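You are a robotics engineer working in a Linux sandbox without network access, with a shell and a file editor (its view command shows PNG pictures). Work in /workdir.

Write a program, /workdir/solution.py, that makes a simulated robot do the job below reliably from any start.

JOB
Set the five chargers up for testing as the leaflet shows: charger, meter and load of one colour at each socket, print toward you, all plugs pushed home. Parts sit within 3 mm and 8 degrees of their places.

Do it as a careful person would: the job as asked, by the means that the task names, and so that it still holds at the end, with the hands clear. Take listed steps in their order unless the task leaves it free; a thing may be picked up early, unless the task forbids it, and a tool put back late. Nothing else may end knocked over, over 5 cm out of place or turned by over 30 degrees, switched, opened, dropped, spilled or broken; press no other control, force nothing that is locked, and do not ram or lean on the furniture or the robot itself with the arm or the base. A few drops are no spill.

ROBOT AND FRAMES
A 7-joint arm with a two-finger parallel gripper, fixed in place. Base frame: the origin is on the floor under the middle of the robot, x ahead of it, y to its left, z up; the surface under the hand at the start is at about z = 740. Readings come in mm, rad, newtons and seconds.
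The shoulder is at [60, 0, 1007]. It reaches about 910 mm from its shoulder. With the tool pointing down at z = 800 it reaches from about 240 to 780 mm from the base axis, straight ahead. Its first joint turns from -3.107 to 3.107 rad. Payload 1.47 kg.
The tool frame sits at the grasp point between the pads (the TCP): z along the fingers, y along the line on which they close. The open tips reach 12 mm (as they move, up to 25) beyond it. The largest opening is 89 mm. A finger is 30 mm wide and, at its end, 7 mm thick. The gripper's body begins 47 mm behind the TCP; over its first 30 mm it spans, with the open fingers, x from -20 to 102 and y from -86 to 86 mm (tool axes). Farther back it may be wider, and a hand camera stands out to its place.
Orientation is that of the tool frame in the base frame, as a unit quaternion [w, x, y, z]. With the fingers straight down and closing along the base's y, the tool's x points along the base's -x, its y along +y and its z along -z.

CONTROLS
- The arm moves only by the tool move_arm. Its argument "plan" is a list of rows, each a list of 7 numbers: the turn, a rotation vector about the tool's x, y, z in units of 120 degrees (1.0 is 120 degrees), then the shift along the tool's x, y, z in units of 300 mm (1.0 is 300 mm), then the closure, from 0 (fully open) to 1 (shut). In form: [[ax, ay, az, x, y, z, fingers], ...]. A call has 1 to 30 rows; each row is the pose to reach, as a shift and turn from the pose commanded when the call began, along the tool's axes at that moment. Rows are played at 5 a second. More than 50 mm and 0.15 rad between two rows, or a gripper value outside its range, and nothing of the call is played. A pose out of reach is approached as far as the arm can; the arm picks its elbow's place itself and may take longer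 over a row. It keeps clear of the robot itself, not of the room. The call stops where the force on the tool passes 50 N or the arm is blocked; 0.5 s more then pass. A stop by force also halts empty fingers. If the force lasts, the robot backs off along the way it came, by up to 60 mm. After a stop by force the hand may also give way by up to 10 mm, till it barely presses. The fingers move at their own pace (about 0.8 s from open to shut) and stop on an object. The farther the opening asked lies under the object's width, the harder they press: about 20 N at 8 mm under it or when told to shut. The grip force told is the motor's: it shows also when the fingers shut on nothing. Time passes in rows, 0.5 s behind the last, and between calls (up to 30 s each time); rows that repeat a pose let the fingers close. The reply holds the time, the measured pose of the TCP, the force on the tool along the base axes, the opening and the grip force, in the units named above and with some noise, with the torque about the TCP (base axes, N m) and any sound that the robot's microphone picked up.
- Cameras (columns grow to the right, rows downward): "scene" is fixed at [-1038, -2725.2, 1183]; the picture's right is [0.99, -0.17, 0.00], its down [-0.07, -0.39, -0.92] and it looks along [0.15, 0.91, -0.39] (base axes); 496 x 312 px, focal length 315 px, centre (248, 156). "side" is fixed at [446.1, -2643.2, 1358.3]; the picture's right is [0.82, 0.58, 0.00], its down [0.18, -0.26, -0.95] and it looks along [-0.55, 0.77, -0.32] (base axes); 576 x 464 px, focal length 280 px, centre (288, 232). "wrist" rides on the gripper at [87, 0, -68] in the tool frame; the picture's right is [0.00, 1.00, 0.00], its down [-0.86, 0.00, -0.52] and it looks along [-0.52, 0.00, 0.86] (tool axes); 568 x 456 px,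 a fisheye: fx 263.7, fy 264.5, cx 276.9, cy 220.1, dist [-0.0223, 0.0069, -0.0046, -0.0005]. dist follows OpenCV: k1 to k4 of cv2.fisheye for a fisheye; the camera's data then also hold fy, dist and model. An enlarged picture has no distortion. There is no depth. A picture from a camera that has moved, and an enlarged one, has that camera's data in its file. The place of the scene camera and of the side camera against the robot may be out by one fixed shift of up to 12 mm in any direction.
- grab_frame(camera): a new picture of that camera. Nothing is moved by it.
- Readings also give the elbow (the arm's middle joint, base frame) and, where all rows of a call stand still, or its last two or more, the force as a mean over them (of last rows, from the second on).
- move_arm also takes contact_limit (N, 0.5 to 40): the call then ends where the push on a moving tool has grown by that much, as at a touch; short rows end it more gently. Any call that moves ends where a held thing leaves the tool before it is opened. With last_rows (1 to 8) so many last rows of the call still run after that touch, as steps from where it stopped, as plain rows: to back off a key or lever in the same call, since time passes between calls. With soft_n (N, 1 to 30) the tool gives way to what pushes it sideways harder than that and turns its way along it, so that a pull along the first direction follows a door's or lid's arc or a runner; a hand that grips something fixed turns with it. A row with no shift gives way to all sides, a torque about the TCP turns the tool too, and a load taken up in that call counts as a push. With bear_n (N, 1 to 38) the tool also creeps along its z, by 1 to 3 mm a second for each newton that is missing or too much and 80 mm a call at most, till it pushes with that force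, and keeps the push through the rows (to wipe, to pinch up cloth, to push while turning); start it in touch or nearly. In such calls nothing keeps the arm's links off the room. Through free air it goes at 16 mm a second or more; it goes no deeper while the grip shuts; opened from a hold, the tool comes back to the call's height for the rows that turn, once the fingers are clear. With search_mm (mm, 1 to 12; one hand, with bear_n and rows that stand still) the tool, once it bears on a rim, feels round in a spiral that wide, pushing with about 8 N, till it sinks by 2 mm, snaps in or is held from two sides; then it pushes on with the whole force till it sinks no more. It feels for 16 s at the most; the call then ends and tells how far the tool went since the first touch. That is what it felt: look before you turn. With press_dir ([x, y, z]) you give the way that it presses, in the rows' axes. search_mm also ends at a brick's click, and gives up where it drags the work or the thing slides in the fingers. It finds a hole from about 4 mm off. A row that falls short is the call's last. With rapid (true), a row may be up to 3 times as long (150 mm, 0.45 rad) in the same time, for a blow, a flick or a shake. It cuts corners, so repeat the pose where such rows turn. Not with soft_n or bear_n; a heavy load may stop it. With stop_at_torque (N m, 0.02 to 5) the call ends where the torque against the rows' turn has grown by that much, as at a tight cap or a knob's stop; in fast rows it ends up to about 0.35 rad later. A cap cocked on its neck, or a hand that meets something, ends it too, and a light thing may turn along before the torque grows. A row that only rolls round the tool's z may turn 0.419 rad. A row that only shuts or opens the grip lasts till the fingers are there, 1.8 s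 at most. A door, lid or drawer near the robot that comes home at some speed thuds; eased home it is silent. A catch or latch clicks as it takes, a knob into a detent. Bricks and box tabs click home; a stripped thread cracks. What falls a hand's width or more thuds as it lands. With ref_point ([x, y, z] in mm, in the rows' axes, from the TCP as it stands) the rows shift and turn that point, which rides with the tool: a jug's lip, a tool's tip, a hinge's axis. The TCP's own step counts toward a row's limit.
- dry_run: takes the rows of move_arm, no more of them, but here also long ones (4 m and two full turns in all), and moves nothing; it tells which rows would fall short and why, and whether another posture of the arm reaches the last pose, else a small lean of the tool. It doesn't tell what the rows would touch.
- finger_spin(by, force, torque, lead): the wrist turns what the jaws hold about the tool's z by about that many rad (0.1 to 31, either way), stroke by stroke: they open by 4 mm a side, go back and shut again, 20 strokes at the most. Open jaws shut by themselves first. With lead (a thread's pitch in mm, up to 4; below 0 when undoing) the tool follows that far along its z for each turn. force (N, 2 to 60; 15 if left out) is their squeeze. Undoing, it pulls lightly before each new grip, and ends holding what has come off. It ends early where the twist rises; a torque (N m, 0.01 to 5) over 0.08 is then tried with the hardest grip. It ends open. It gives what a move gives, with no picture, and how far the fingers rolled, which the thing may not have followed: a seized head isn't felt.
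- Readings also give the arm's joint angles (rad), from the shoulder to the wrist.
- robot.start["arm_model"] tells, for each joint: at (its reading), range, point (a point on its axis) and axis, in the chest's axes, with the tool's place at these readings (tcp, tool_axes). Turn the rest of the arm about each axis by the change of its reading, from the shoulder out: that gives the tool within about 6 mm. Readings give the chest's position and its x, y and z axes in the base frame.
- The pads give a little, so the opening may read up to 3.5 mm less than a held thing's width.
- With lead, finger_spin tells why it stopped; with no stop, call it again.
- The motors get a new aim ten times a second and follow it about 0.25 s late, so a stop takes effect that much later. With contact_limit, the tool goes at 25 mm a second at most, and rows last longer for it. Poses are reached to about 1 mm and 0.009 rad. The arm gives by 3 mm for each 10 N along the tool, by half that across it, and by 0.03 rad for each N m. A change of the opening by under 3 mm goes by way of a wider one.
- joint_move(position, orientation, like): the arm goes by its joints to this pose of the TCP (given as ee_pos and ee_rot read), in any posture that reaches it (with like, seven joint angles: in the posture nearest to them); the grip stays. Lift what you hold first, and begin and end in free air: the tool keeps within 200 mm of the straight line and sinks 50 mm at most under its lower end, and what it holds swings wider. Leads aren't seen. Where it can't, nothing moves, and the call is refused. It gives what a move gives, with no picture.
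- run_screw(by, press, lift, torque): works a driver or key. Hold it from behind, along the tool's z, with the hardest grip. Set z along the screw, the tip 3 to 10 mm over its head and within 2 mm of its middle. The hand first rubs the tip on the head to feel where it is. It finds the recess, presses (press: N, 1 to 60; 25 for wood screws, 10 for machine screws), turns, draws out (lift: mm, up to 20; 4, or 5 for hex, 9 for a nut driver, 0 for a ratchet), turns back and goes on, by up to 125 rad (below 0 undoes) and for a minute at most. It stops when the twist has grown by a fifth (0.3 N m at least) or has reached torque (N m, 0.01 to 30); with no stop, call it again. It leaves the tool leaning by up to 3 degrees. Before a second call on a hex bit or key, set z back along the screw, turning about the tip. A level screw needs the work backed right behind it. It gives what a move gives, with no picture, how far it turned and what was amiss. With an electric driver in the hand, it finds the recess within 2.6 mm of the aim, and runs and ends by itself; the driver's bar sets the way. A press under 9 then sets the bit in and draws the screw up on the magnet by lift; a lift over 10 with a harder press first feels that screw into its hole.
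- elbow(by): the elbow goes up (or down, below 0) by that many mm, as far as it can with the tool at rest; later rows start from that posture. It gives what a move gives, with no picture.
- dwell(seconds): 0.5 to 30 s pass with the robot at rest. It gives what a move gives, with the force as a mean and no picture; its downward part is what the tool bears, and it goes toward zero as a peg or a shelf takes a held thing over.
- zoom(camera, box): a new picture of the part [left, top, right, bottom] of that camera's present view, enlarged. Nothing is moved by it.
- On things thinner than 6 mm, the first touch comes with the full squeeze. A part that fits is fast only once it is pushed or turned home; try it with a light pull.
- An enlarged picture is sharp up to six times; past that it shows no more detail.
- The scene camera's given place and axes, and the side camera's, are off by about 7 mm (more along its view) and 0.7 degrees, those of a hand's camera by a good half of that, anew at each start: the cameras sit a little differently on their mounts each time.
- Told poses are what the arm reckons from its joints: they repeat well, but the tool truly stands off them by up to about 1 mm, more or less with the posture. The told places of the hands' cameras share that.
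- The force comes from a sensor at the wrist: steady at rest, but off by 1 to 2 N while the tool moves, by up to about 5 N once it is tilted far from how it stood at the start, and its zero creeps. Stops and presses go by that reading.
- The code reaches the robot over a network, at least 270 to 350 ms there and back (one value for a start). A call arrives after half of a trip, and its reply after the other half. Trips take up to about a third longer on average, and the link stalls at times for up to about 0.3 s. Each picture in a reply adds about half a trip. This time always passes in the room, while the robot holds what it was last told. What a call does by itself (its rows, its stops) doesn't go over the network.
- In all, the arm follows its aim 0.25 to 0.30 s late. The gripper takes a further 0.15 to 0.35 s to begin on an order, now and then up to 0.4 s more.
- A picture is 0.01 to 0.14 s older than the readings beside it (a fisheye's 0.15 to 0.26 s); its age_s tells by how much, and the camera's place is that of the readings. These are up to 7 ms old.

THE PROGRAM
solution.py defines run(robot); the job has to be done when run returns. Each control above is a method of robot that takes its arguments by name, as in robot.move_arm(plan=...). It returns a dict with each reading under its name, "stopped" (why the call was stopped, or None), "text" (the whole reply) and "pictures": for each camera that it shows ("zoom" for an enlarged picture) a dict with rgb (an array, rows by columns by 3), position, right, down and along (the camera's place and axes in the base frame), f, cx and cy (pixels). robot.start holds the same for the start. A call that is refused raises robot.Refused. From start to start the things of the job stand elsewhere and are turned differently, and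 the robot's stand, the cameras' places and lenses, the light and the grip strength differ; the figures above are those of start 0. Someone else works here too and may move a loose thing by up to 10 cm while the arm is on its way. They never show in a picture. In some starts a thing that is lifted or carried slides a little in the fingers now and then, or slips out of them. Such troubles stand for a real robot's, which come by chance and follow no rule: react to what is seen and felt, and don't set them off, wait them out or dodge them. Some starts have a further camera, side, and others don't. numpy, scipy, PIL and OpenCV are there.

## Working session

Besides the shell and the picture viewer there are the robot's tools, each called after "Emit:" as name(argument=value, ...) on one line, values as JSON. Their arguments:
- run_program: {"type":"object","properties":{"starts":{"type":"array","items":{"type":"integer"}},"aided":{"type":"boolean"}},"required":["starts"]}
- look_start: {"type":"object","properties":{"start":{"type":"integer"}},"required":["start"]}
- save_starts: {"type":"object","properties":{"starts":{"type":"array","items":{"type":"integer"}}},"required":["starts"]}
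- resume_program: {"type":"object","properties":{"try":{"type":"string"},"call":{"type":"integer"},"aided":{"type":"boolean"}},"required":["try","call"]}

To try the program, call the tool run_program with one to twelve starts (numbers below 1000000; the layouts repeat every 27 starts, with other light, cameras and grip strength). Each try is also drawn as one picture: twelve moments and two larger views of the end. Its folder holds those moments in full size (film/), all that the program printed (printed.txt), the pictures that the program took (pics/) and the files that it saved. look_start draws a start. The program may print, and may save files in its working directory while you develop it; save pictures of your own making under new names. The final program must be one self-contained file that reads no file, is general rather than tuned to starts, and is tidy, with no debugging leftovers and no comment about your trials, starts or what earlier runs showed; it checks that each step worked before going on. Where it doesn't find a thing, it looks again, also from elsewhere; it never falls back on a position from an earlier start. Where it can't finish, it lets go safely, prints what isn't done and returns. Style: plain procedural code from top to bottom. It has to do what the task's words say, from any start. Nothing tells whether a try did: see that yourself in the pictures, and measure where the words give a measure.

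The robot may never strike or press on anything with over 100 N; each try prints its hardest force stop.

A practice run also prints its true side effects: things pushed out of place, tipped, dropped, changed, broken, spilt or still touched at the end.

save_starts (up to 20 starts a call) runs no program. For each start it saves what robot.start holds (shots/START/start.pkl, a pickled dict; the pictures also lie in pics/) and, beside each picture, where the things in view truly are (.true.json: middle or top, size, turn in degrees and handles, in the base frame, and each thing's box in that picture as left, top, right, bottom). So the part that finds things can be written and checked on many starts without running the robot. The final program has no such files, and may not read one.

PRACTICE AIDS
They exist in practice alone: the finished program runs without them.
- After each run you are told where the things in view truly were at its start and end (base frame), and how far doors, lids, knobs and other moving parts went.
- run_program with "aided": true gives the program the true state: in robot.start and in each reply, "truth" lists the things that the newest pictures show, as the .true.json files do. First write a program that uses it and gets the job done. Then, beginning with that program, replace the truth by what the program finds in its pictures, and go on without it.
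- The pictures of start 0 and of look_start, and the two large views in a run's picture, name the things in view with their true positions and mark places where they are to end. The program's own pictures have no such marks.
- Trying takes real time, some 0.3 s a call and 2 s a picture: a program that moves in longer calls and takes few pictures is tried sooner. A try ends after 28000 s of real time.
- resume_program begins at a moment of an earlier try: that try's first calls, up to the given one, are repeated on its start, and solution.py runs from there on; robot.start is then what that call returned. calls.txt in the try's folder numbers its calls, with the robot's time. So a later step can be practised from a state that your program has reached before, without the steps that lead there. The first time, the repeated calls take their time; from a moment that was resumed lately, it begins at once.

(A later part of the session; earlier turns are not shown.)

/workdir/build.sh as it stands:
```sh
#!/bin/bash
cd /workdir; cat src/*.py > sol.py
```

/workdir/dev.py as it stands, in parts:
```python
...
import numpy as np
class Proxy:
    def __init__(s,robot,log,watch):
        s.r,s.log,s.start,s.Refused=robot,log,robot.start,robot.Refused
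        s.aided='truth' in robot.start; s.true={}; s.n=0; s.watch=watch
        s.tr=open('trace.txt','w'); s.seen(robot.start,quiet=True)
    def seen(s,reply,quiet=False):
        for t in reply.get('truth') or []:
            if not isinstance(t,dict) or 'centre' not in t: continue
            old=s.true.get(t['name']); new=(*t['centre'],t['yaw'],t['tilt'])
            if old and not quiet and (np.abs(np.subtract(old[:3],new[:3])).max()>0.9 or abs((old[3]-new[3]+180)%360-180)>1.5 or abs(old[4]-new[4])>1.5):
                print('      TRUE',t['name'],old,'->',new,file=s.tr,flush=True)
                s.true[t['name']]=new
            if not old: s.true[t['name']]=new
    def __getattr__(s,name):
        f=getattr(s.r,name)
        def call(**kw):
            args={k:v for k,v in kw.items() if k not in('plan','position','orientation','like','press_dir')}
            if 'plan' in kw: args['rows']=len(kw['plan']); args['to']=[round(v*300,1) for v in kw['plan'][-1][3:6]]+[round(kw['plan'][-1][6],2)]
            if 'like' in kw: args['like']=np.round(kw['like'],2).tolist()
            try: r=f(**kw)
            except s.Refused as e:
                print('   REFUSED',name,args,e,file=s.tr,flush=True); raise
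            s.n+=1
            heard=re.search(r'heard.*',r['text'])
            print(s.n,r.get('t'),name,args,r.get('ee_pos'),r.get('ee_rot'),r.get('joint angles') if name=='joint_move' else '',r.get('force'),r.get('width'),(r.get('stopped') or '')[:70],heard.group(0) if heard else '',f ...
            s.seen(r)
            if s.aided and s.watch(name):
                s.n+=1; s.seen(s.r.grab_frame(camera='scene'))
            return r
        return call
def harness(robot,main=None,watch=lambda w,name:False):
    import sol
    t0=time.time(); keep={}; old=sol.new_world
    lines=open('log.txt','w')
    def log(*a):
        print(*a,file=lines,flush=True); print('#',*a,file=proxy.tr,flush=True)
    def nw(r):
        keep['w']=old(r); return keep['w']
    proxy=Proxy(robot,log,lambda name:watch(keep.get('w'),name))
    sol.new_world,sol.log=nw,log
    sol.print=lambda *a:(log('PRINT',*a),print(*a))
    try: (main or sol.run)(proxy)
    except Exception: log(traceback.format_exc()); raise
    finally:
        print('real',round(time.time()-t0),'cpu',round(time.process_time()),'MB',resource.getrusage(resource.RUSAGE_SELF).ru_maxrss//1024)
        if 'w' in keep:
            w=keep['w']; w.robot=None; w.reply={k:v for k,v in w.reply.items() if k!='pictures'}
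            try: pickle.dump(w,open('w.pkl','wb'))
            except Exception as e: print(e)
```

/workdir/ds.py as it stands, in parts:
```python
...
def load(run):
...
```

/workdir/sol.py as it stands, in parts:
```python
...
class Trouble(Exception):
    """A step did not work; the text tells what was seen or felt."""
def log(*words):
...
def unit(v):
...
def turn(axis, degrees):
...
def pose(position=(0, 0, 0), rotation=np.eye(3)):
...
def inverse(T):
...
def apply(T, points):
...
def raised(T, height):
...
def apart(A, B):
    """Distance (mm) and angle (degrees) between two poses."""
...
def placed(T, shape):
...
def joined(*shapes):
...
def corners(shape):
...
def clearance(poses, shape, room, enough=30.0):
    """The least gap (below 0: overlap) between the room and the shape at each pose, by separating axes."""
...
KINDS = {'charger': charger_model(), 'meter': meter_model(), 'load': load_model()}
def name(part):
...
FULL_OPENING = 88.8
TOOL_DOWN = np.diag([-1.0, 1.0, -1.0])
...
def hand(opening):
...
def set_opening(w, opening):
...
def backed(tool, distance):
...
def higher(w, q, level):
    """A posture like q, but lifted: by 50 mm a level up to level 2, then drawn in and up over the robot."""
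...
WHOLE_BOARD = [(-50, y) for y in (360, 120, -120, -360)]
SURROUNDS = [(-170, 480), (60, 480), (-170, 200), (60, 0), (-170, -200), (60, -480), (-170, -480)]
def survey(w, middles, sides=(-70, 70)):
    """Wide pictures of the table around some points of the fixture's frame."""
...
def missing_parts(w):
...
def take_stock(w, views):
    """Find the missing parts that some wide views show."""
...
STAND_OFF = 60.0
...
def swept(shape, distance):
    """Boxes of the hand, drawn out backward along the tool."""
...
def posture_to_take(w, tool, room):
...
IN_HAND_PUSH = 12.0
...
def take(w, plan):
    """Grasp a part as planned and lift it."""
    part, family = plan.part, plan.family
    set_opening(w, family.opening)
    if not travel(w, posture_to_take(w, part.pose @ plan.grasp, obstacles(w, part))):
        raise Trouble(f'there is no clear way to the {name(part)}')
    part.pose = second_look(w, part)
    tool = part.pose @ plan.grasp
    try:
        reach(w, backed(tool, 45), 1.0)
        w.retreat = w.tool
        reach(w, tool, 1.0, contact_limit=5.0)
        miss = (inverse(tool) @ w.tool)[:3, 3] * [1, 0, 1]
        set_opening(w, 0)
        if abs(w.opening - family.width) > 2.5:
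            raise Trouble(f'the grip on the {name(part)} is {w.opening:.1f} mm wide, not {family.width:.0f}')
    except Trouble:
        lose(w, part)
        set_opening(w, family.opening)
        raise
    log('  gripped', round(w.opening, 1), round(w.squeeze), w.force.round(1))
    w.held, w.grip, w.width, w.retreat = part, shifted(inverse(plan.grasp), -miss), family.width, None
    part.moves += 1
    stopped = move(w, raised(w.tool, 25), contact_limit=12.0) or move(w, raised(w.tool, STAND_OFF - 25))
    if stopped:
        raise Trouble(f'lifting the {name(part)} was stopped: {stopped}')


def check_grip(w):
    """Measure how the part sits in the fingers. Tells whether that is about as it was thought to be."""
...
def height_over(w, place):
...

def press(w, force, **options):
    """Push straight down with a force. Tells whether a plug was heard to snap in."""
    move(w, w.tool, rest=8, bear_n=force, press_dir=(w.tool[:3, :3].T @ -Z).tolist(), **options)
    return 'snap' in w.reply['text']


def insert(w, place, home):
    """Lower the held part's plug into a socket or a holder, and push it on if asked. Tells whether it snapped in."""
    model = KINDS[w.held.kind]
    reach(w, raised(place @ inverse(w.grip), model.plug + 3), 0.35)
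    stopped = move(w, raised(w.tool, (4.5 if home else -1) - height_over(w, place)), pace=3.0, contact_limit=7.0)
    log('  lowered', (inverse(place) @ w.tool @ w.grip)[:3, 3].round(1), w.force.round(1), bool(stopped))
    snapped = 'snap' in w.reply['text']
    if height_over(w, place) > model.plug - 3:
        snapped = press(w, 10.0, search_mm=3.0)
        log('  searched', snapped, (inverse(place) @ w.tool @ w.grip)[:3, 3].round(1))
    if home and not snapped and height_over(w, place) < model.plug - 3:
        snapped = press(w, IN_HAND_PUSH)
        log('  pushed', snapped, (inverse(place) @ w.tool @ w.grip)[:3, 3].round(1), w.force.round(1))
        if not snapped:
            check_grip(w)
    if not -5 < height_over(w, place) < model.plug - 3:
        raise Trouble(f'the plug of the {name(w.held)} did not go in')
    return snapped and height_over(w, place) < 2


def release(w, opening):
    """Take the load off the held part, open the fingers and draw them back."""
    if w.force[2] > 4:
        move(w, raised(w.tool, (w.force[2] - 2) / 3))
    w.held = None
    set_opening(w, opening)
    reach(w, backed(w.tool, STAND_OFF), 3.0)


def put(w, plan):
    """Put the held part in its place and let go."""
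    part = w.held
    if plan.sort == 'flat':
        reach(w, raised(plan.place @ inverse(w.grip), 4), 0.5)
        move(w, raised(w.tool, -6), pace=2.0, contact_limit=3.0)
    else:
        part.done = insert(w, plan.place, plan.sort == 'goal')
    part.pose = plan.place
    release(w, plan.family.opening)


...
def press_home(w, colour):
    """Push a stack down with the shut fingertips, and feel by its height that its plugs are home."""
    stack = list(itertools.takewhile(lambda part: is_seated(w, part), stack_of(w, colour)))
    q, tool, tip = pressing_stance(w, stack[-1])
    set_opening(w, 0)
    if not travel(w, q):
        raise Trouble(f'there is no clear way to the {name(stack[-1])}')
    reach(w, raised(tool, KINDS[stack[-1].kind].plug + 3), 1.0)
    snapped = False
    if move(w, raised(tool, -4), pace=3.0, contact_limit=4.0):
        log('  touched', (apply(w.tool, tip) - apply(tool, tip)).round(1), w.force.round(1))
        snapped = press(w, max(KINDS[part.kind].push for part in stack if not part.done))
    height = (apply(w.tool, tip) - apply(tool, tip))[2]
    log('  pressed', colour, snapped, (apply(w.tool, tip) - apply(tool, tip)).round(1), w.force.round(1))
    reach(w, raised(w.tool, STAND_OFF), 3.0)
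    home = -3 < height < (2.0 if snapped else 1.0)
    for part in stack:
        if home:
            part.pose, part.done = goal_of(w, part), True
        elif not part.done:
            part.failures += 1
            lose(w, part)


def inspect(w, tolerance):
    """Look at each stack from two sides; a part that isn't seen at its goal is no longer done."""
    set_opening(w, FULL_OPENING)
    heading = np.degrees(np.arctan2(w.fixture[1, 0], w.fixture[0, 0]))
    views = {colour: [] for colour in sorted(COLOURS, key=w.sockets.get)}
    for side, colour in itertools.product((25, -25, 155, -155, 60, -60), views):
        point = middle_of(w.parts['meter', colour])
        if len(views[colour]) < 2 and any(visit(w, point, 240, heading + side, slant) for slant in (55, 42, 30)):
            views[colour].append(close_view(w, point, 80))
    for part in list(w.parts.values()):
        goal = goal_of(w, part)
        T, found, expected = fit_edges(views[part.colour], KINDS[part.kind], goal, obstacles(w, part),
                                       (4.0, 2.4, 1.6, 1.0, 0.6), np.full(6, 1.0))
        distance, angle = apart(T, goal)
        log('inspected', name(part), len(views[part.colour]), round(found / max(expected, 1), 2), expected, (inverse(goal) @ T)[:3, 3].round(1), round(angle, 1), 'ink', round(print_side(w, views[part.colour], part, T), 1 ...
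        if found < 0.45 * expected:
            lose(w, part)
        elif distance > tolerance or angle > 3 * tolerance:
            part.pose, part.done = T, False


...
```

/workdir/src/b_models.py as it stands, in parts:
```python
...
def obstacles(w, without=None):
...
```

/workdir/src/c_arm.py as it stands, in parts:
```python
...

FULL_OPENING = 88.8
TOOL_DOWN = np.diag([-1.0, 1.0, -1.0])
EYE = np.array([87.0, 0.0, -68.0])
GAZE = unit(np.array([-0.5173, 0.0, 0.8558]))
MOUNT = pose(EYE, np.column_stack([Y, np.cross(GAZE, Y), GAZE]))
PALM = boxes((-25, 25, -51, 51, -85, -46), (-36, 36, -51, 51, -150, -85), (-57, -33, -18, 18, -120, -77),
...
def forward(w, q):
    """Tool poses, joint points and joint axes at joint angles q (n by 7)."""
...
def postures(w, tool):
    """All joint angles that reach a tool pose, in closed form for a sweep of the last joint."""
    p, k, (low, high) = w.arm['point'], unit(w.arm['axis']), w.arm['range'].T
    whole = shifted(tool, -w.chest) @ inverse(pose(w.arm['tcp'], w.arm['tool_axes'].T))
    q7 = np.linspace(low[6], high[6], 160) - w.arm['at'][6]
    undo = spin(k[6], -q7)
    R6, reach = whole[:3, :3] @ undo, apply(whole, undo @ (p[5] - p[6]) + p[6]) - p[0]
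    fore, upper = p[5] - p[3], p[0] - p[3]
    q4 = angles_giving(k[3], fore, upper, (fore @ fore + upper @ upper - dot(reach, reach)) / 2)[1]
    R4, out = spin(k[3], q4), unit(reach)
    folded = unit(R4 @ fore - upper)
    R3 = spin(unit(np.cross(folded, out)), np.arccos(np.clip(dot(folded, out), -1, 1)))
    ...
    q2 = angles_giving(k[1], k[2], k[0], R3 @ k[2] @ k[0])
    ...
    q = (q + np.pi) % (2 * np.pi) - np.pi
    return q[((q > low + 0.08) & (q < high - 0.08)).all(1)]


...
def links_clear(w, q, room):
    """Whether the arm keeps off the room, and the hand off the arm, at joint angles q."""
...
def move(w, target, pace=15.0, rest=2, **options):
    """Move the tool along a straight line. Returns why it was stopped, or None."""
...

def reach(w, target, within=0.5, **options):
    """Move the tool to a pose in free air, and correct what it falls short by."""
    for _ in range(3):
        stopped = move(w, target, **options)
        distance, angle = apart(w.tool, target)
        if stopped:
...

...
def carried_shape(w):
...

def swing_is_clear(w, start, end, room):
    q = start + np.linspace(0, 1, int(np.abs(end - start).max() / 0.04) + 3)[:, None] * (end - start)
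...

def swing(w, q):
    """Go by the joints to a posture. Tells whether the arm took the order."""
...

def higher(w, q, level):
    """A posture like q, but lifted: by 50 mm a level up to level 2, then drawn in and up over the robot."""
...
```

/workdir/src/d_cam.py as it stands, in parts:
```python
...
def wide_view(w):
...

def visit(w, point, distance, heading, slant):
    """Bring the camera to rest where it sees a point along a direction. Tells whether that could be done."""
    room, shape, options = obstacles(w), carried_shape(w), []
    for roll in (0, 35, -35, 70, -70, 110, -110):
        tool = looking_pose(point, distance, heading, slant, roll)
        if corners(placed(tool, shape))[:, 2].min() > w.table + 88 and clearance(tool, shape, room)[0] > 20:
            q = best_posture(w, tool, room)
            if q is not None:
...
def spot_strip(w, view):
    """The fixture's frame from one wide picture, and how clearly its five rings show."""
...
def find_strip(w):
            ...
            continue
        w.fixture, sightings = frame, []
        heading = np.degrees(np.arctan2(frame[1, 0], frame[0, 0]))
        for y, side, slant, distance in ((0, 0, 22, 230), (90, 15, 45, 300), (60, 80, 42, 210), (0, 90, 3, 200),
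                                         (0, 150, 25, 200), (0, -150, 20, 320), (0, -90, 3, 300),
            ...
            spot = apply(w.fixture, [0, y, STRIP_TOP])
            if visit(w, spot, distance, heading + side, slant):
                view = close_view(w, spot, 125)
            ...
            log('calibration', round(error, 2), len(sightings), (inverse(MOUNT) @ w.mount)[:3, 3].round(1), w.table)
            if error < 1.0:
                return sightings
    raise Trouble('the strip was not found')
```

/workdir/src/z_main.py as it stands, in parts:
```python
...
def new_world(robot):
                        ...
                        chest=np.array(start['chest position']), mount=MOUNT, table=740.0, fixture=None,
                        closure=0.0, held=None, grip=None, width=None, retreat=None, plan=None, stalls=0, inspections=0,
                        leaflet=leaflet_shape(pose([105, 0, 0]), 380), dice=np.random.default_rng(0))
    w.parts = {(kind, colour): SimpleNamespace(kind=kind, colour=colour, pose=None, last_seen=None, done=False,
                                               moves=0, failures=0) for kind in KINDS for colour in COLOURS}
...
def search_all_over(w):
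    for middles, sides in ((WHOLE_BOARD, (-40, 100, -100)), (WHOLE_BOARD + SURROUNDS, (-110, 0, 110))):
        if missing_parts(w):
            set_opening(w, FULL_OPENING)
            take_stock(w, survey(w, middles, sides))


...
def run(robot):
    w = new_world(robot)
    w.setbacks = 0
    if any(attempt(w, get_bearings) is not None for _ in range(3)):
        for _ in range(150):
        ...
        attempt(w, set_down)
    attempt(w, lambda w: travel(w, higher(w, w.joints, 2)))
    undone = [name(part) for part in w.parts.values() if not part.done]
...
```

```bash
cd /workdir && grep -h "gripped" runs/016_start12/log.txt runs/016_start6/log.txt | head -24 | tr '\n' ';'; grep -h "\->" runs/016_start12/log.txt | head -24 | sed 's/.*cost//' | tr '\n' ';'
python - <<'EOF'
import re
p='/workdir/src/c_arm.py'; s=open(p).read()
s=s.replace("""    return q[((q > low + 0.08) & (q < high - 0.08)).all(1)]
""","""    return q[((q > low + 0.08) & (q < high - 0.08)).all(1) & (q[:, 3] < TIGHTEST_ELBOW)]
""")
s=s.replace("""FULL_OPENING = 88.8
""","""FULL_OPENING = 88.8
TIGHTEST_ELBOW = 2.85
CLUTTER_HEIGHT = 62.0
ELBOW_ROOM = 25.0
""")
s=s.replace('''def reach(w, target, within=0.5, **options):
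    """Move the tool to a pose in free air, and correct what it falls short by."""
    for _ in range(3):
        stopped = move(w, target, **options)
''','''def reach(w, target, within):
    """Move the tool to a pose in free air, stopping at any touch, and correct what it falls short by."""
    for _ in range(3):
        stopped = move(w, target, contact_limit=5.0)
''')
a=s.index('def swing_is_clear'); b=s.index('def swing(')
s=s[:a]+'''def gaps_at(w, q, room):
    return clearance(forward(w, q.reshape(-1, 7))[0], carried_shape(w), room)


def swing_is_clear(w, start, end, room, margin):
    """Whether a swing of the joints keeps the hand off the room, and near the straight line as the arm demands."""
    q = start + np.linspace(0, 1, int(np.abs(end - start).max() / 0.03) + 3)[:, None] * (end - start)
    path = forward(w, q)[0][:, :3, 3]
    bulge = np.linalg.norm(np.cross(path - path[0], unit(path[-1] - path[0])), axis=1).max()
    return (bulge < 170 and path[:, 2].min() > min(path[0, 2], path[-1, 2]) - 40
            and gaps_at(w, q, room).min() > margin and links_clear(w, q[1:-1], obstacles(w)).all())


'''+s[b:]
a=s.index('def higher')
s=s[:a]+'''def open_air(w):
    """The room, with a layer over the table for the things that may be lying there unseen."""
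    return joined(obstacles(w), placed(pose([0, 0, w.table + CLUTTER_HEIGHT]), TABLE))


def ways_up(w, q):
    """The postures in the open air to which the arm can rise from q: straight up, or drawn in over the robot."""
    tool, points, _ = forward(w, q[None])
    ups = [q]
    for height in (50.0, 100.0, 160.0):
        others = postures(w, raised(tool[0], height))
        ups += [others[np.abs(others - q).max(1).argmin()]] if len(others) else []
    wrist = points[0, 5] - w.shoulder
    high = np.array([np.arctan2(wrist[1], wrist[0]), -0.3, 0.0, 1.85, 0.0, 1.55, q[6]])
    ups += [q + 0.4 * (high - q), high]
    margin = min(10, gaps_at(w, q, obstacles(w))[0] - 2)
    return [up for up in ups if gaps_at(w, up, open_air(w))[0] > ELBOW_ROOM + 1
            and (up is q or swing_is_clear(w, q, up, obstacles(w), margin))]


def routes(w, q):
    """The clear ways to a posture, lowest first, each as a list of postures to swing to."""
    room, ups, downs = open_air(w), ways_up(w, w.joints), ways_up(w, q)
    if not ups:
        raise Trouble('the hand is hemmed in')
    for a, b in sorted(itertools.product(range(len(ups)), range(len(downs))), key=lambda pair: (max(pair), sum(pair))):
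        up, down = ups[a], downs[b]
        for pieces in (1, 2, 4):
            stops = [up + (down - up) * i / pieces for i in range(pieces + 1)]
            if all(swing_is_clear(w, p, r, room, ELBOW_ROOM) for p, r in zip(stops, stops[1:])):
                yield stops[up is w.joints:] + [q] * (down is not q)


def travel(w, q):
    """Bring the arm to a posture through the open air. Tells whether it got there."""
    for refusals in range(3):
        route = next(itertools.islice(routes(w, q), refusals, None), None)
        if route is None:
            break
        if all(swing(w, stop) for stop in route):
            return True
    return False
'''
open(p,'w').write(s)

p='/workdir/src/d_cam.py'; s=open(p).read()
s=s.replace('''    room, shape, options = obstacles(w), carried_shape(w), []
''','''    room, options = obstacles(w), []
''')
s=s.replace('''        if corners(placed(tool, shape))[:, 2].min() > w.table + 88 and clearance(tool, shape, room)[0] > 20:
''','''        if clearance(tool, carried_shape(w), open_air(w))[0] > ELBOW_ROOM + 2:
''')
s=s.replace('''        w.fixture, sightings = frame, []
        heading = np.degrees(np.arctan2(frame[1, 0], frame[0, 0]))
''','''        if visit(w, apply(frame, STRIP_TOP * Z), 350, heading_of(frame) + offset / 4, 15):
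            frame = spot_strip(w, wide_view(w))[0]
        w.fixture, sightings = frame, []
''')
s=s.replace("visit(w, spot, distance, heading + side, slant)","visit(w, spot, distance, heading_of(frame) + side, slant)")
s=s.replace('''            if error < 1.0:
''','''            if error < 1.0 and len({index for _, rings in sightings for index, _ in rings}) == len(SOCKETS):
''')
s=s.replace('''def visit(w,''','''def heading_of(frame):
    return np.degrees(np.arctan2(frame[1, 0], frame[0, 0]))


def visit(w,''')
open(p,'w').write(s)
EOF
```

```text
  gripped 36.0 20 [0.4 0.3 0.7];  gripped 36.0 20 [0.1 0.6 0.5];  gripped 36.0 20 [0.4 0.7 0.7];  gripped 36.4 20 [0.2 0.5 0.7];  gripped 36.0 20 [-0.2  0.5  0.7];  gripped 36.0 20 [-0.1  0.3  0.8];  gripped 36.0 20 [0.  0.3 0.9];  gripped 36.0 20 [ 0.1 -0.1  1. ];  gripped 36.0 20 [0.3 0.3 0.9];  gripped 45.8 20 [0.4 0.3 0.9];  gripped 36.0 20 [0.2 0.3 0.6];  gripped 24.1 20 [0.2 0.3 0.6];  gripped 24.1 20 [0.4 0.2 0.3];  gripped 24.1 20 [0.2 0.2 0.3];  gripped 24.1 20 [ 0.4 -0.1  0.1];  gripped 24.1 20 [0.2 0.3 0.4];  gripped 28.0 20 [0.  0.  0.8];  gripped 28.0 20 [0.1 0.  0.7];  gripped 28.0 20 [0.2 0.3 0.8];  gripped 14.0 20 [0.2 0.4 0.9];  gripped 28.0 20 [0.1 0.3 1. ];  gripped 28.0 20 [-0.1  0.3  0.9];  gripped 28.0 20 [-0.2  0.3  1. ];  gripped 35.9 28 [ 0.3  0.1 -0.2]; 0.9 36.0 50.0 [50, 10]; 2.0 36.0 50.0 [0, 0]; 2.2 36.0 50.0 [30, 60]; 4.2 36.0 50.0 [30, 60]; 0.0 36.0 50.0 [0, 0]; 1.9 36.0 50.0 [1, 0]; 2.7 36.0 50.0 [30, 60]; 0.0 36.0 50.0 [0, 0]; 4.4 36.0 50.0 [50, 50]; 4.3 46.0 60.0 [1, 0]; 2.5 36.0 50.0 [30, 60]; 0.0 24.0 38.0 [0, 0]; 0.0 24.0 38.0 [0, 0]; 0.0 24.0 38.0 [0, 0]; 0.0 24.0 38.0 [0, 0]; 0.0 24.0 38.0 [0, 0]; 0.1 28.0 42.0 [0, 0]; 0.1 28.0 42.0 [0, 0]; 0.1 28.0 42.0 [0, 0]; 1.8 14.0 28.0 [34, 10];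 2.0 14.0 28.0 [34, 10]; 0.1 28.0 42.0 [0, 0]; 0.1 28.0 42.0 [1, 0]; 0.1 28.0 42.0 [0, 0];
```

```bash
cd /workdir && python - <<'EOF'
p='/workdir/src/h_act.py'; s=open(p).read()
s=s.replace("reach(w, tool, 1.0, contact_limit=5.0)","reach(w, tool, 1.0)")
a=s.index('def press('); b=s.index('def put(')
s=s[:a]+'''def press(w, force, **options):
    """Push straight down with a force, giving way sideways. Tells whether a plug was heard to snap in."""
    options = options or {'soft_n': float(2 + np.hypot(*w.idle_force[:2]))}
    move(w, w.tool, rest=8, bear_n=float(np.clip(force + w.idle_force[2], 1, 38)),
         press_dir=(w.tool[:3, :3].T @ -Z).tolist(), **options)
    log('   press', force, options, w.force.round(1), np.round(w.reply['moment'], 2), 'snap' in w.reply['text'], round(w.reply['t']))
    return 'snap' in w.reply['text']


def ease_off(w):
    """Take the push off the tool without dragging it sideways. Tells whether a plug snapped in meanwhile."""
    return w.force[2] - w.idle_force[2] > 3.5 and press(w, 1.5)


def insert(w, place, home):
    """Lower the held part's plug into a socket or a holder, and push it on if asked. Tells whether it snapped in."""
    model = KINDS[w.held.kind]
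    reach(w, raised(place @ inverse(w.grip), model.plug + 3), 0.35)
    w.idle_force = w.force
    stopped = move(w, raised(w.tool, (4.5 if home else -1) - height_over(w, place)), pace=3.0, contact_limit=7.0)
    log('  lowered', (inverse(place) @ w.tool @ w.grip)[:3, 3].round(1), w.force.round(1), bool(stopped), 'idle', w.idle_force)
    snapped = 'snap' in w.reply['text']
    if height_over(w, place) > model.plug - 3:
        snapped = press(w, 10.0, search_mm=3.0)
        log('  searched', snapped, (inverse(place) @ w.tool @ w.grip)[:3, 3].round(1))
    if home and not snapped and height_over(w, place) < model.plug - 3:
        snapped = press(w, IN_HAND_PUSH)
        log('  pushed', snapped, (inverse(place) @ w.tool @ w.grip)[:3, 3].round(1), round(apart(place, w.tool @ w.grip)[1], 1))
    snapped = ease_off(w) or snapped
    if home and not snapped:
        check_grip(w)
    if not -5 < height_over(w, place) < model.plug - 3:
        raise Trouble(f'the plug of the {name(w.held)} did not go in')
    return snapped and height_over(w, place) < 2


def release(w, opening):
    """Open the fingers and draw them back."""
    w.held = None
    set_opening(w, opening)
    reach(w, backed(w.tool, STAND_OFF), 3.0)


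'''+s[b:]
s=s.replace('''    snapped = False
    if move(w, raised(tool, -4), pace=3.0, contact_limit=4.0):''','''    snapped, w.idle_force = False, w.force
    if move(w, raised(tool, -4), pace=3.0, contact_limit=4.0):''')
s=s.replace('''    height = (apply(w.tool, tip) - apply(tool, tip))[2]
''','''    snapped = ease_off(w) or snapped
    height = (apply(w.tool, tip) - apply(tool, tip))[2]
''')
s=s.replace('''    heading = np.degrees(np.arctan2(w.fixture[1, 0], w.fixture[0, 0]))
''','')
s=s.replace("visit(w, point, 240, heading + side, slant) for slant in (55, 42, 30)):","visit(w, point, 240, heading_of(w.fixture) + side, slant)\n                                          for slant in (55, 42, 30)):")
s=s.replace('''        distance, angle = apart(T, goal)
        log('inspected\'''','''        (x, y, z), angle = (inverse(goal) @ T)[:3, 3], apart(T, goal)[1]
        log('inspected\'''')
s=s.replace("elif distance > tolerance or angle > 3 * tolerance:","elif z > tolerance or np.hypot(x, y) > 2 + tolerance or angle > 3 * tolerance:")
open(p,'w').write(s)

p='/workdir/src/z_main.py'; s=open(p).read()
s=s.replace('''    for middles, sides in ((WHOLE_BOARD, (-40, 100, -100)), (WHOLE_BOARD + SURROUNDS, (-110, 0, 110))):
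        if missing_parts(w):
            set_opening(w, FULL_OPENING)
            take_stock(w, survey(w, middles, sides))
''','''    """Look for the missing parts from new directions: over the board first, then over the table round it."""
    for middles in (WHOLE_BOARD, SURROUNDS[:3], SURROUNDS[3:]):
        if missing_parts(w):
            set_opening(w, FULL_OPENING)
            take_stock(w, survey(w, middles, w.dice.uniform(-25, 25) + np.array([-100, 0, 100])))
''')
s=s.replace("travel(w, higher(w, w.joints, 2))","travel(w, ways_up(w, w.joints)[-1])")
s=s.replace("    w.setbacks = 0\n    if any(","    if any(")
s=s.replace("stalls=0, inspections=0,\n","stalls=0,\n                        inspections=0, setbacks=0, idle_force=np.zeros(3),\n")
open(p,'w').write(s)

p='/workdir/dev.py'; s=open(p).read()
s=s.replace("new=(*t['centre'],t['yaw'],t['tilt'])","new=(*t['centre'],t.get('yaw',0),t.get('tilt',0))")
s=s.replace("""            s.seen(r)
""","""            s.seen(r)
            if (r.get('t') or 0)>s.limit: raise Abort('time')
""")
s=s.replace("class Proxy:\n","class Abort(Exception): pass\nclass Proxy:\n    limit=2600\n")
s=s.replace("    sol.print=lambda *a:(log('PRINT',*a),print(*a))\n","""    count=[0]
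    def pr(*a):
        log('PRINT',*a); print(' '.join(map(str,a))[:150]); count[0]+=1
        if count[0]>setbacks: raise Abort('setbacks')
    sol.print=pr
""")
s=s.replace("def harness(robot,main=None,","def harness(robot,main=None,setbacks=6,")
s=s.replace("    except Exception: log(","    except Abort as e: log('ABORT',e); print('ABORT',e)\n    except Exception: log(")
open(p,'w').write(s)
EOF
./build.sh; python -c "import sol"; cat > solution.py <<'EOF'
import sys; sys.path.insert(0,'/workdir')
import dev
def run(robot):
    dev.harness(robot,watch=lambda w,name:name=='zoom' and any(p.moves for p in w.parts.values()))
EOF
cat > t18.py <<'EOF'
import sys,time,pickle; sys.path.insert(0,'/workdir')
import sol; from sol import *
w=pickle.load(open('/workdir/runs/016_start12/w.pkl','rb'))
w.held=None; w.opening=50
rng=np.random.default_rng(0)
# random travel between grasp stand-offs and view poses
qs=[]
for i in range(40):
    p=apply(w.fixture,[rng.uniform(-200,80),rng.uniform(-380,380),20])
    R=turn(Z,rng.uniform(0,360))@turn(Y,rng.uniform(0,55))@turn(Z,rng.uniform(0,360))@TOOL_DOWN
    T=pose(p,R)
    if clearance(T,swept(hand(50),60),obstacles(w))[0]>2:
        q=posture_to_take(w,T,obstacles(w))
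        if q is not None: qs.append(q)
print(len(qs))
for a,b in zip(qs,qs[1:]):
    w.joints=a; t=time.time()
    try: r=next(routes(w,b),None)
    except Trouble as e: r=str(e)
    print(len(ways_up(w,a)), len(r) if isinstance(r,list) else r, round(time.time()-t,2),end=' | ')
EOF
timeout 500 python t18.py
```

```text
0
```

```bash
cd /workdir && sed -i 's/for i in range(40):/for i in range(150):/; s/\[rng.uniform(-200,80),rng.uniform(-380,380),20\]/[rng.uniform(-200,80),rng.uniform(-380,380),40]/' t18.py && timeout 500 python t18.py
```

```text
13
4 3 0.12 | 5 3 0.13 | 5 3 0.14 | 5 3 0.12 | 5 3 0.24 | 4 3 0.15 | 5 3 0.14 | 4 3 0.17 | 5 3 0.27 | 5 3 0.13 | 5 3 0.15 | 5 3 0.27 | 
```

Emit:
run_program(starts=[0,12,21], aided=true)

```text
start 0: the program ran to its end; ended at 1583 s after 851 calls; force stops 1, the hardest at 50 N; side effects: none; picture: runs/018_start0/film.png
truly, at the start (base frame, mm): white wall charger middle [557.0, 194.0, 760.0], turned 144.0 degrees; blue wall charger middle [377.0, 399.0, 752.0], turned -22.0 degrees; red wall charger middle [392.0, 175.0, 765.0], turned -157.0 degrees; green wall charger middle [307.0, 117.0, 760.0], turned -113.0 degrees; yellow wall charger middle [278.0, 216.0, 757.0], turned 2.0 degrees; white usb meter middle [353.0, 0.0, 782.0], turned -90.0 degrees; blue usb meter middle [353.0, -130.0, 782.0], turned -90.0 degrees; red usb meter middle [353.0, -195.0, 782.0], turned -90.0 degrees; green usb meter middle [353.0, 65.0, 782.0], turned -90.0 degrees; yellow usb meter middle [353.0, -65.0, 782.0], turned -90.0 degrees; white test load middle [311.0, -344.0, 772.0], turned 0.0 degrees; blue test load middle [384.0, -402.0, 772.0], turned -155.0 degrees; red test load middle [568.0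, -376.0, 772.0], turned 7.0 degrees; green test load middle [487.0, -403.0, 772.0], turned 100.0 degrees; yellow test load middle [429.0, -249.0, 772.0], turned 159.0 degrees; black test strip middle [503.0, -65.0, 769.0], turned -90.0 degrees
truly, at the end (base frame, mm): white wall charger middle [503.0, 63.0, 803.0], turned -90.0 degrees; blue wall charger middle [503.0, -1.0, 803.0], turned -90.0 degrees; red wall charger middle [503.0, -65.0, 804.0], turned -90.0 degrees; green wall charger middle [503.0, -129.0, 804.0], turned -90.0 degrees; yellow wall charger middle [503.0, -193.0, 804.0], turned -90.0 degrees; white usb meter middle [503.0, 63.0, 856.0], turned -89.0 degrees; blue usb meter middle [503.0, -1.0, 856.0], turned -90.0 degrees; red usb meter middle [503.0, -65.0, 856.0], turned -90.0 degrees; green usb meter middle [503.0, -129.0, 856.0], turned -90.0 degrees; white test load middle [503.0, 63.0, 900.0], turned -90.0 degrees; blue test load middle [503.0, -1.0, 900.0], turned -90.0 degrees; red test load middle [503.0, -65.0, 900.0], turned -90.0 degrees; green test load middle [503.0, -129.0, 900.0], turned -90.0 degrees; black test strip middle [503.0, -65.0, 769.0], turned -90.0 degrees
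truly, parts that move: mailer front wall turns from 90 (shut) to 0 (open) degrees: 0 at the start, 0 to 0 on the way, 0 at the end
Setback: there is no clear way to the green charger.
Setback: the white charger could not be brought to a place.
Setback: the red charger is not where it was.
Setback: the red charger is not where it was.
All five stacks are set up.
real 1919 cpu 139 MB 341

start 12: the program ran to its end; ended at 1705 s after 863 calls; force stops 0; side effects: none; picture: runs/018_start12/film.png
truly, at the start (base frame, mm): white wall charger middle [582.0, 197.0, 760.0], turned 112.0 degrees; blue wall charger middle [505.0, 240.0, 760.0], turned 111.0 degrees; red wall charger middle [448.0, 175.0, 765.0], turned -147.0 degrees; green wall charger middle [304.0, 54.0, 760.0], turned -111.0 degrees; yellow wall charger middle [405.0, 205.0, 760.0], turned 28.0 degrees; white usb meter middle [353.0, -50.0, 782.0], turned -90.0 degrees; blue usb meter middle [353.0, -180.0, 782.0], turned -90.0 degrees; red usb meter middle [353.0, -245.0, 782.0], turned -90.0 degrees; green usb meter middle [353.0, 15.0, 782.0], turned -90.0 degrees; yellow usb meter middle [353.0, -115.0, 782.0], turned -90.0 degrees; white test load middle [302.0, -364.0, 772.0], turned 121.0 degrees; blue test load middle [296.0, -488.0, 772.0], turned 159.0 degrees; red test load middle [554.0, -403.0, 772.0], turned -94.0 degrees; green test load middle [399.0, -468.0, 772.0], turned -137.0 degrees; yellow test load middle [500.0, -336.0, 772.0], turned 11.0 degrees; black test strip middle [503.0, -115.0, 769.0], turned -90.0 degrees
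truly, at the end (base frame, mm): white wall charger middle [503.0, 14.0, 804.0], turned -90.0 degrees; blue wall charger middle [503.0, -51.0, 804.0], turned -90.0 degrees; red wall charger middle [503.0, -115.0, 804.0], turned -90.0 degrees; green wall charger middle [503.0, -179.0, 803.0], turned -90.0 degrees; yellow wall charger middle [503.0, -243.0, 803.0], turned -90.0 degrees; white usb meter middle [503.0, 13.0, 856.0], turned -90.0 degrees; blue usb meter middle [503.0, -51.0, 856.0], turned -90.0 degrees; red usb meter middle [503.0, -115.0, 856.0], turned -89.0 degrees; green usb meter middle [503.0, -180.0, 856.0], turned -90.0 degrees; yellow usb meter middle [503.0, -243.0, 856.0], turned -90.0 degrees; white test load middle [503.0, 13.0, 900.0], turned -90.0 degrees; blue test load middle [503.0, -51.0, 900.0], turned -90.0 degrees; red test load middle [503.0, -115.0, 900.0], turned -90.0 degrees; green test load middle [503.0, -180.0, 900.0], turned -90.0 degrees; yellow test load middle [503.0, -243.0, 900.0], turned -90.0 degrees; black test strip middle [503.0, -115.0, 769.0], turned -90.0 degrees
Setback: the hand is hemmed in.
Setback: the green charger could not be brought to a place.
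Setback: the green charger could not be brought to a place.
Setback: the green charger could not be brought to a place.
All five stacks are set up.
real 2044 cpu 150 MB 342

start 21: the program ran to its end; ended at 1713 s after 911 calls; force stops 0; side effects: none; picture: runs/018_start21/film.png
truly, at the start (base frame, mm): white wall charger middle [342.0, 603.0, 782.0], turned -45.0 degrees; blue wall charger middle [196.0, 578.0, 769.0], turned 28.0 degrees; red wall charger middle [319.0, 558.0, 760.0], turned 93.0 degrees; green wall charger middle [230.0, 405.0, 760.0], turned 175.0 degrees; yellow wall charger middle [63.0, 606.0, 752.0], turned 48.0 degrees; white usb meter middle [391.0, 320.0, 782.0], turned -45.0 degrees; blue usb meter middle [483.0, 228.0, 782.0], turned -45.0 degrees; red usb meter middle [529.0, 182.0, 782.0], turned -45.0 degrees; green usb meter middle [345.0, 366.0, 782.0], turned -45.0 degrees; yellow usb meter middle [437.0, 274.0, 782.0], turned -45.0 degrees; red test load middle [766.0, 179.0, 776.0], turned -45.0 degrees; green test load middle [786.0, 64.0, 772.0], turned 93.0 degrees; yellow test load middle [615.0, 172.0, 763.0], turned 78.0 degrees; grey test board middle [504.0, 342.0, 754.0], turned -45.0 degrees; black test strip middle [543.0, 380.0, 769.0], turned -45.0 degrees
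truly, at the end (base frame, mm): white wall charger middle [453.0, 471.0, 804.0], turned -45.0 degrees; blue wall charger middle [498.0, 426.0, 804.0], turned -45.0 degrees; red wall charger middle [544.0, 380.0, 803.0], turned -45.0 degrees; green wall charger middle [589.0, 335.0, 803.0], turned -45.0 degrees; yellow wall charger middle [634.0, 290.0, 804.0], turned -45.0 degrees; white usb meter middle [453.0, 471.0, 856.0], turned -45.0 degrees; blue usb meter middle [498.0, 426.0, 856.0], turned -45.0 degrees; red usb meter middle [543.0, 380.0, 856.0], turned -45.0 degrees; green usb meter middle [588.0, 335.0, 856.0], turned -45.0 degrees; yellow usb meter middle [634.0, 290.0, 856.0], turned -45.0 degrees; white test load middle [453.0, 470.0, 900.0], turned -45.0 degrees; blue test load middle [498.0, 426.0, 901.0], turned -44.0 degrees; red test load middle [543.0, 380.0, 900.0], turned -45.0 degrees; green test load middle [588.0, 335.0, 900.0], turned -45.0 degrees; yellow test load middle [616.0, 173.0, 763.0], turned 78.0 degrees
Setback: a move was stopped: stopped in row 4: the force on the tool changed by as much as was asked; the commanded pose now lies on the row's line, a
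Setback: the blue load could not be brought to a place.
Setback: the blue load could not be brought to a place.
Setback: the blue load could not be brought to a place.
Setback: the blue load could not be brought to a place.
Not done: yellow load.
real 2085 cpu 152 MB 343
```

View /workdir/runs/018_start0/film.png

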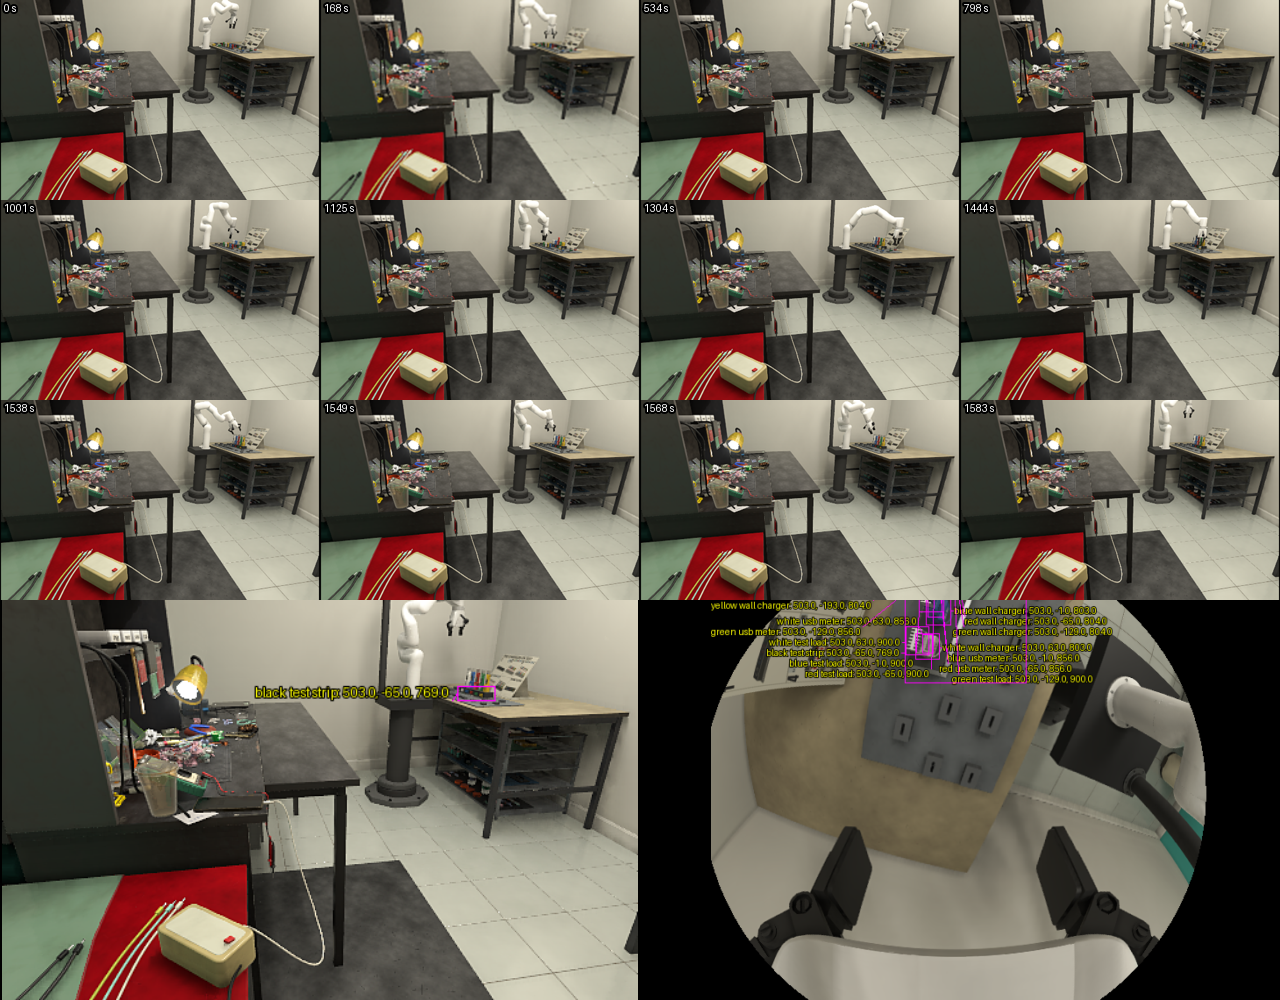

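```bash
cd /workdir; grep -v "^found\|gripped" runs/018_start0/log.txt | cut -c1-130 | sed "s/{'soft_n': \([0-9.]\{3\}\)[0-9]*}/s\1/" | head -120
```

```text
calibration 0.11 10 [-0.2  5.1  4. ] 740.2263507262217
leaflet 0.52 [154.  29.   0.] -0.07
369 blue charger -> holder cost 2.9 36.0 50.0 [30, 60]
  second look 0.96 110 0.4 0.2 ink 0.7
  in hand 0.97 [-0.01 -0.14  0.3 ] [-0.2  0.  -0. ] ink 0.1
  lowered [-0.7 -0.2 -0. ] [ 0.  -0.1  1.5] False idle [ 0.2 -0.2 -0.5]
420 blue charger -> goal cost 0.0 36.0 50.0 [0, 0]
  second look 0.96 110 0.5 0.4 ink 0.6
  in hand 0.96 [-0.19 -0.01 -0.75] [ 1.6 -0.  -0. ] ink 1.0
  lowered [0.3 0.5 9.6] [ 1.4  0.  -4.4] True idle [ 0.4  0.1 -0.2]
   press 12.0 s2.4 [-1.7 -0.1 10.8] [ 0.    0.11 -0.03] False 457
  pushed False [0.3 0.6 4.7] 0.4
   press 1.5 s2.4 [ 1.7 -0.1  2.8] [-0.05 -0.06  0.  ] False 460
  in hand 0.82 [ 0.17 -0.07 -0.22] [ 0.4  0.  -0. ] ink 1.0
  touched [ 0.5 -0.1  4.8] [0.2 0.4 0.2]
   press 32.0 s2.4 [-3.2  0.6 30.9] [ 0.01  0.11 -0.01] True 478
   press 1.5 s2.4 [ 1.4 -0.2  2.4] [-0.05 -0.05 -0.01] False 480
  pressed blue True [-4.8 -0.3 -0.2] [ 1.4 -0.2  2.4]
484 yellow charger -> goal cost 2.4 36.0 50.0 [62, 30]
  second look 0.98 122 0.4 0.5 ink 1.0
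  in hand 1.0 [-0.02  0.88  0.11] [-0.5  0.   0. ] ink 1.0
  lowered [0.2 0.8 9.2] [ 1.2 -0.2 -4.1] True idle [ 0.1  0.1 -1. ]
   press 12.0 s2.1 [-3.   1.7 11.4] [ 0.04 -0.09 -0.03] False 531
  pushed False [0.4 1.  4.4] 1.0
   press 1.5 s2.1 [ 2.3 -1.9  0.3] [-0.1  -0.07 -0.05] False 534
  in hand 1.0 [-0.01  0.17  0.01] [-0.8  0.   0. ] ink 1.0
  touched [0.3 0.7 4.4] [ 0.2 -0.1 -0.3]
   press 32.0 s2.2 [-3.   2.6 28.9] [ 0.16  0.11 -0.01] True 553
   press 1.5 s2.2 [ 1.2 -1.5  2.1] [-0.04  0.02 -0.02] False 555
  pressed yellow True [-4.6  2.9 -0.4] [ 1.2 -1.5  2.1]
559 green charger -> flat cost 2.2 36.0 50.0 [0, 0]
PRINT Setback: there is no clear way to the green charger.
578 white charger -> holder cost 3.7 36.0 50.0 [40, 50]
  second look 0.86 108 0.1 0.1 ink 1.0
refused it found no way there; nothing moved [ 0.08  0.32 -0.12  2.08 -1.96 -0.64  1.21] [-0.83 -0.39  1.28  2.48 -1.49  0.07 -1.0
refused it found no way there; nothing moved [ 0.08  0.32 -0.12  2.08 -1.96 -0.64  1.21] [-0.37 -0.03  0.58  2.28 -1.72 -0.29  0.0
refused it found no way there; nothing moved [-0.12  0.14  0.21  2.2  -1.82 -0.46  0.61] [-0.37 -0.03  0.58  2.28 -1.72 -0.29  0.0
PRINT Setback: the white charger could not be brought to a place.
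refused it found no way there; nothing moved [-0.07  0.11  0.17  2.09 -2.05 -0.5   0.89] [-0.83 -0.39  1.28  2.48 -1.49  0.07 -1.0
refused it found no way there; nothing moved [-0.07  0.11  0.17  2.09 -2.05 -0.5   0.89] [-0.45 -0.14  0.73  2.28 -1.77 -0.22 -0.1
  in hand 0.74 [ 0.67  0.46 -0.18] [ 1. -0. -0.] ink 1.0
  lowered [-0.3  0.9 -0. ] [0.3 0.3 0.3] True idle [ 0.3  0.1 -0.9]
642 white charger -> goal cost 0.0 36.0 50.0 [0, 0]
  second look 0.84 110 0.6 0.4 ink 0.7
  in hand 0.73 [-0.11 -1.43  1.37] [ 0.7 -0.   0. ] ink 1.0
  lowered [ 0.   0.1 11.8] [ 1.6  0.4 -4.7] True idle [ 0.4  0.3 -0.8]
   press 12.0 s2.5 [-1.8 -0.5  9.2] [-0.07  0.1  -0.01] False 682
  pushed False [-0.7  0.4  6.3] 0.6
   press 1.5 s2.5 [2.5 1.2 1.1] [ 0.05 -0.11  0.01] False 684
  in hand 0.72 [ 0.02 -1.22  1.3 ] [ 0.7 -0.   0. ] ink 1.0
  touched [-0.2  0.5  4.7] [ 0.2  0.3 -0.3]
   press 32.0 s2.0 [-3.  -0.2 30.2] [-0.11  0.1  -0.01] True 704
   press 1.5 s2.0 [0.5 0.7 0.2] [-0.07  0.09  0.02] False 707
  pressed white True [-6.3  0.4 -0.3] [0.5 0.7 0.2]
711 green charger -> flat cost 2.4 36.0 50.0 [10, 10]
  second look 0.98 118 0.2 0.4 ink 1.0
  in hand 0.87 [-0.03 -0.22 -0.49] [-0.2 -0.   0. ] ink 1.0
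766 green charger -> goal cost 2.5 36.0 50.0 [30, 60]
  second look 0.96 110 0.5 0.2 ink 0.7
  in hand 0.98 [0.01 0.96 0.59] [ 0.4  0.  -0. ] ink 0.0
  lowered [ 0.4 -0.1 10.5] [ 0.5  0.  -2.8] True idle [-0.3 -0.1 -0.5]
   press 12.0 s2.3 [-2.4  0.5 10.4] [ 0.04 -0.12 -0.05] False 807
  pushed False [0.3 0.8 5. ] 1.1
   press 1.5 s2.3 [ 2.7 -0.6 -0.3] [-0.03 -0.27 -0.09] False 810
  in hand 0.96 [ 0.02 -0.19  0.35] [-0.7  0.  -0. ] ink 0.0
  touched [ 0.5 -0.   4.7] [ 0.  -0.1 -0.1]
   press 32.0 s2.1 [-2.7  0.2 31.6] [0.01 0.07 0.02] True 832
   press 1.5 s2.1 [ 1.7 -0.1  2.1] [-0.04 -0.04  0.02] False 835
  pressed green True [-4.7  1.  -0.3] [ 1.7 -0.1  2.1]
838 red charger -> flat cost 4.8 36.0 50.0 [0, 0]
  second look 0.27 120 0.3 0.6 ink 1.0
PRINT Setback: the red charger is not where it was.
891 red charger -> flat cost 6.0 46.0 60.0 [20, 20]
  second look 0.79 106 0.2 0.4 ink 1.0
  in hand 1.0 [ 0.08  0.32 -0.07] [ 0.   0.  -1.1] ink 1.0
954 red charger -> goal cost 1.8 36.0 50.0 [60, 30]
  second look 0.11 122 0.1 0.2 ink 0.3
PRINT Setback: the red charger is not where it was.
1000 red charger -> goal cost 2.1 36.0 50.0 [40, 50]
  second look 0.95 92 0.2 0.3 ink 0.3
refused it found no way there; nothing moved [ 0.94  0.48 -0.12  1.57 -0.62  1.37 -1.05] [ 0.06 -0.32 -0.1   2.6   2.32  0.   -2.3
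  in hand 0.97 [-0.02  0.11  0.6 ] [ 0.1 -0.   0. ] ink 0.0
  lowered [0.1 0.2 9.1] [ 1.3 -0.4 -5.8] True idle [-0.2  0.2 -1.4]
   press 12.0 s2.2 [-3.3  0.5 10.2] [ 0.02 -0.24 -0.03] False 1046
  pushed False [0.4 1.8 4.4] 0.6
   press 1.5 s2.2 [ 3.3 -0.4 -0.7] [-0.03 -0.36 -0.03] False 1048
  in hand 0.89 [ 0.   -0.13  0.38] [-0.6 -0.   0. ] ink 0.0
  touched [0.2 0.2 4.6] [ 0.   0.  -0.6]
   press 32.0 s2.4 [0.3 0.1 0.1] [0.   0.02 0.01] True 1069
  pressed red True [ 3. -0. -0.] [0.3 0.1 0.1]
1073 red meter -> goal cost 0.0 24.0 38.0 [0, 0]
  second look 0.99 91 0.4 0.4 ink 0.7
  in hand 0.88 [-0.16 -0.32  0.08] [0.6 0.  0. ] ink 0.7
  lowered [ 0.3 -0.2  4.6] [ 0.4  0.  -1. ] False idle [ 0.2  0.  -1. ]
   press 12.0 s2.2 [-1.9  0.3 11.2] [-0.06  0.1   0.02] True 1109
  pushed True [ 0.5  1.1 -0.5] 0.1
   press 1.5 s2.2 [ 2.  -0.1  1.5] [-0.08 -0.14  0.02] False 1111
1117 green meter -> goal cost 0.0 24.0 38.0 [0, 0]
  second look 0.94 91 0.3 0.2 ink 0.7
  in hand 0.88 [-0.01 -0.61  0.08] [ 0.4 -0.   0. ] ink 0.8
  lowered [0.1 0.  4.1] [ 0.6  0.  -0.7] False idle [ 0.3  0.2 -0.7]
   press 12.0 s2.3 [-1.8  0.6 10.9] [-0.02  0.09  0.  ] True 1154
  pushed True [ 0.2  0.9 -0.7] 0.4
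   press 1.5 s2.3 [ 1.4  0.  -0.1] [-0.07 -0.03  0.01] False 1156
1162 blue meter -> goal cost 0.0 24.0 38.0 [0, 0]
  second look 0.99 90 0.5 0.3 ink 0.7
  in hand 0.84 [-0.13 -0.11  0.32] [ 0.7 -0.  -0. ] ink 0.9
  lowered [0.1 0.8 4.1] [-0.1  0.2 -0.9] False idle [ 0.2  0.2 -0.7]
   press 12.0 s2.2 [-2.3 -0.2 11.5] [-0.05  0.1   0.  ] True 1195
  pushed True [ 0.3  1.1 -0.6] 0.1
   press 1.5 s2.2 [1.4 0.  0.2] [-0.05 -0.07  0.  ] False 1198
1204 yellow meter -> goal cost 0.0 24.0 38.0 [0, 0]
  second look 0.98 87 0.4 0.3 ink 0.7
  in hand 0.92 [-0.16 -0.42  0.07] [ 1.2 -0.   0. ] ink 0.6
  lowered [-0.4 -0.2  3.9] [ 0.2  0.3 -1. ] False idle [ 0.2  0.2 -0.8]
   press 12.0 s2.2 [-2.   0.3 10.6] [ 0.    0.03 -0.02] True 1240
  pushed True [ 0.3  0.5 -0.9] 0.2
   press 1.5 s2.2 [ 1.9 -0.1  1.3] [-0.08 -0.16 -0.01] False 1243
1248 white meter -> goal cost 0.0 24.0 38.0 [0, 0]
  second look 0.95 91 0.2 0.3 ink 0.7
```

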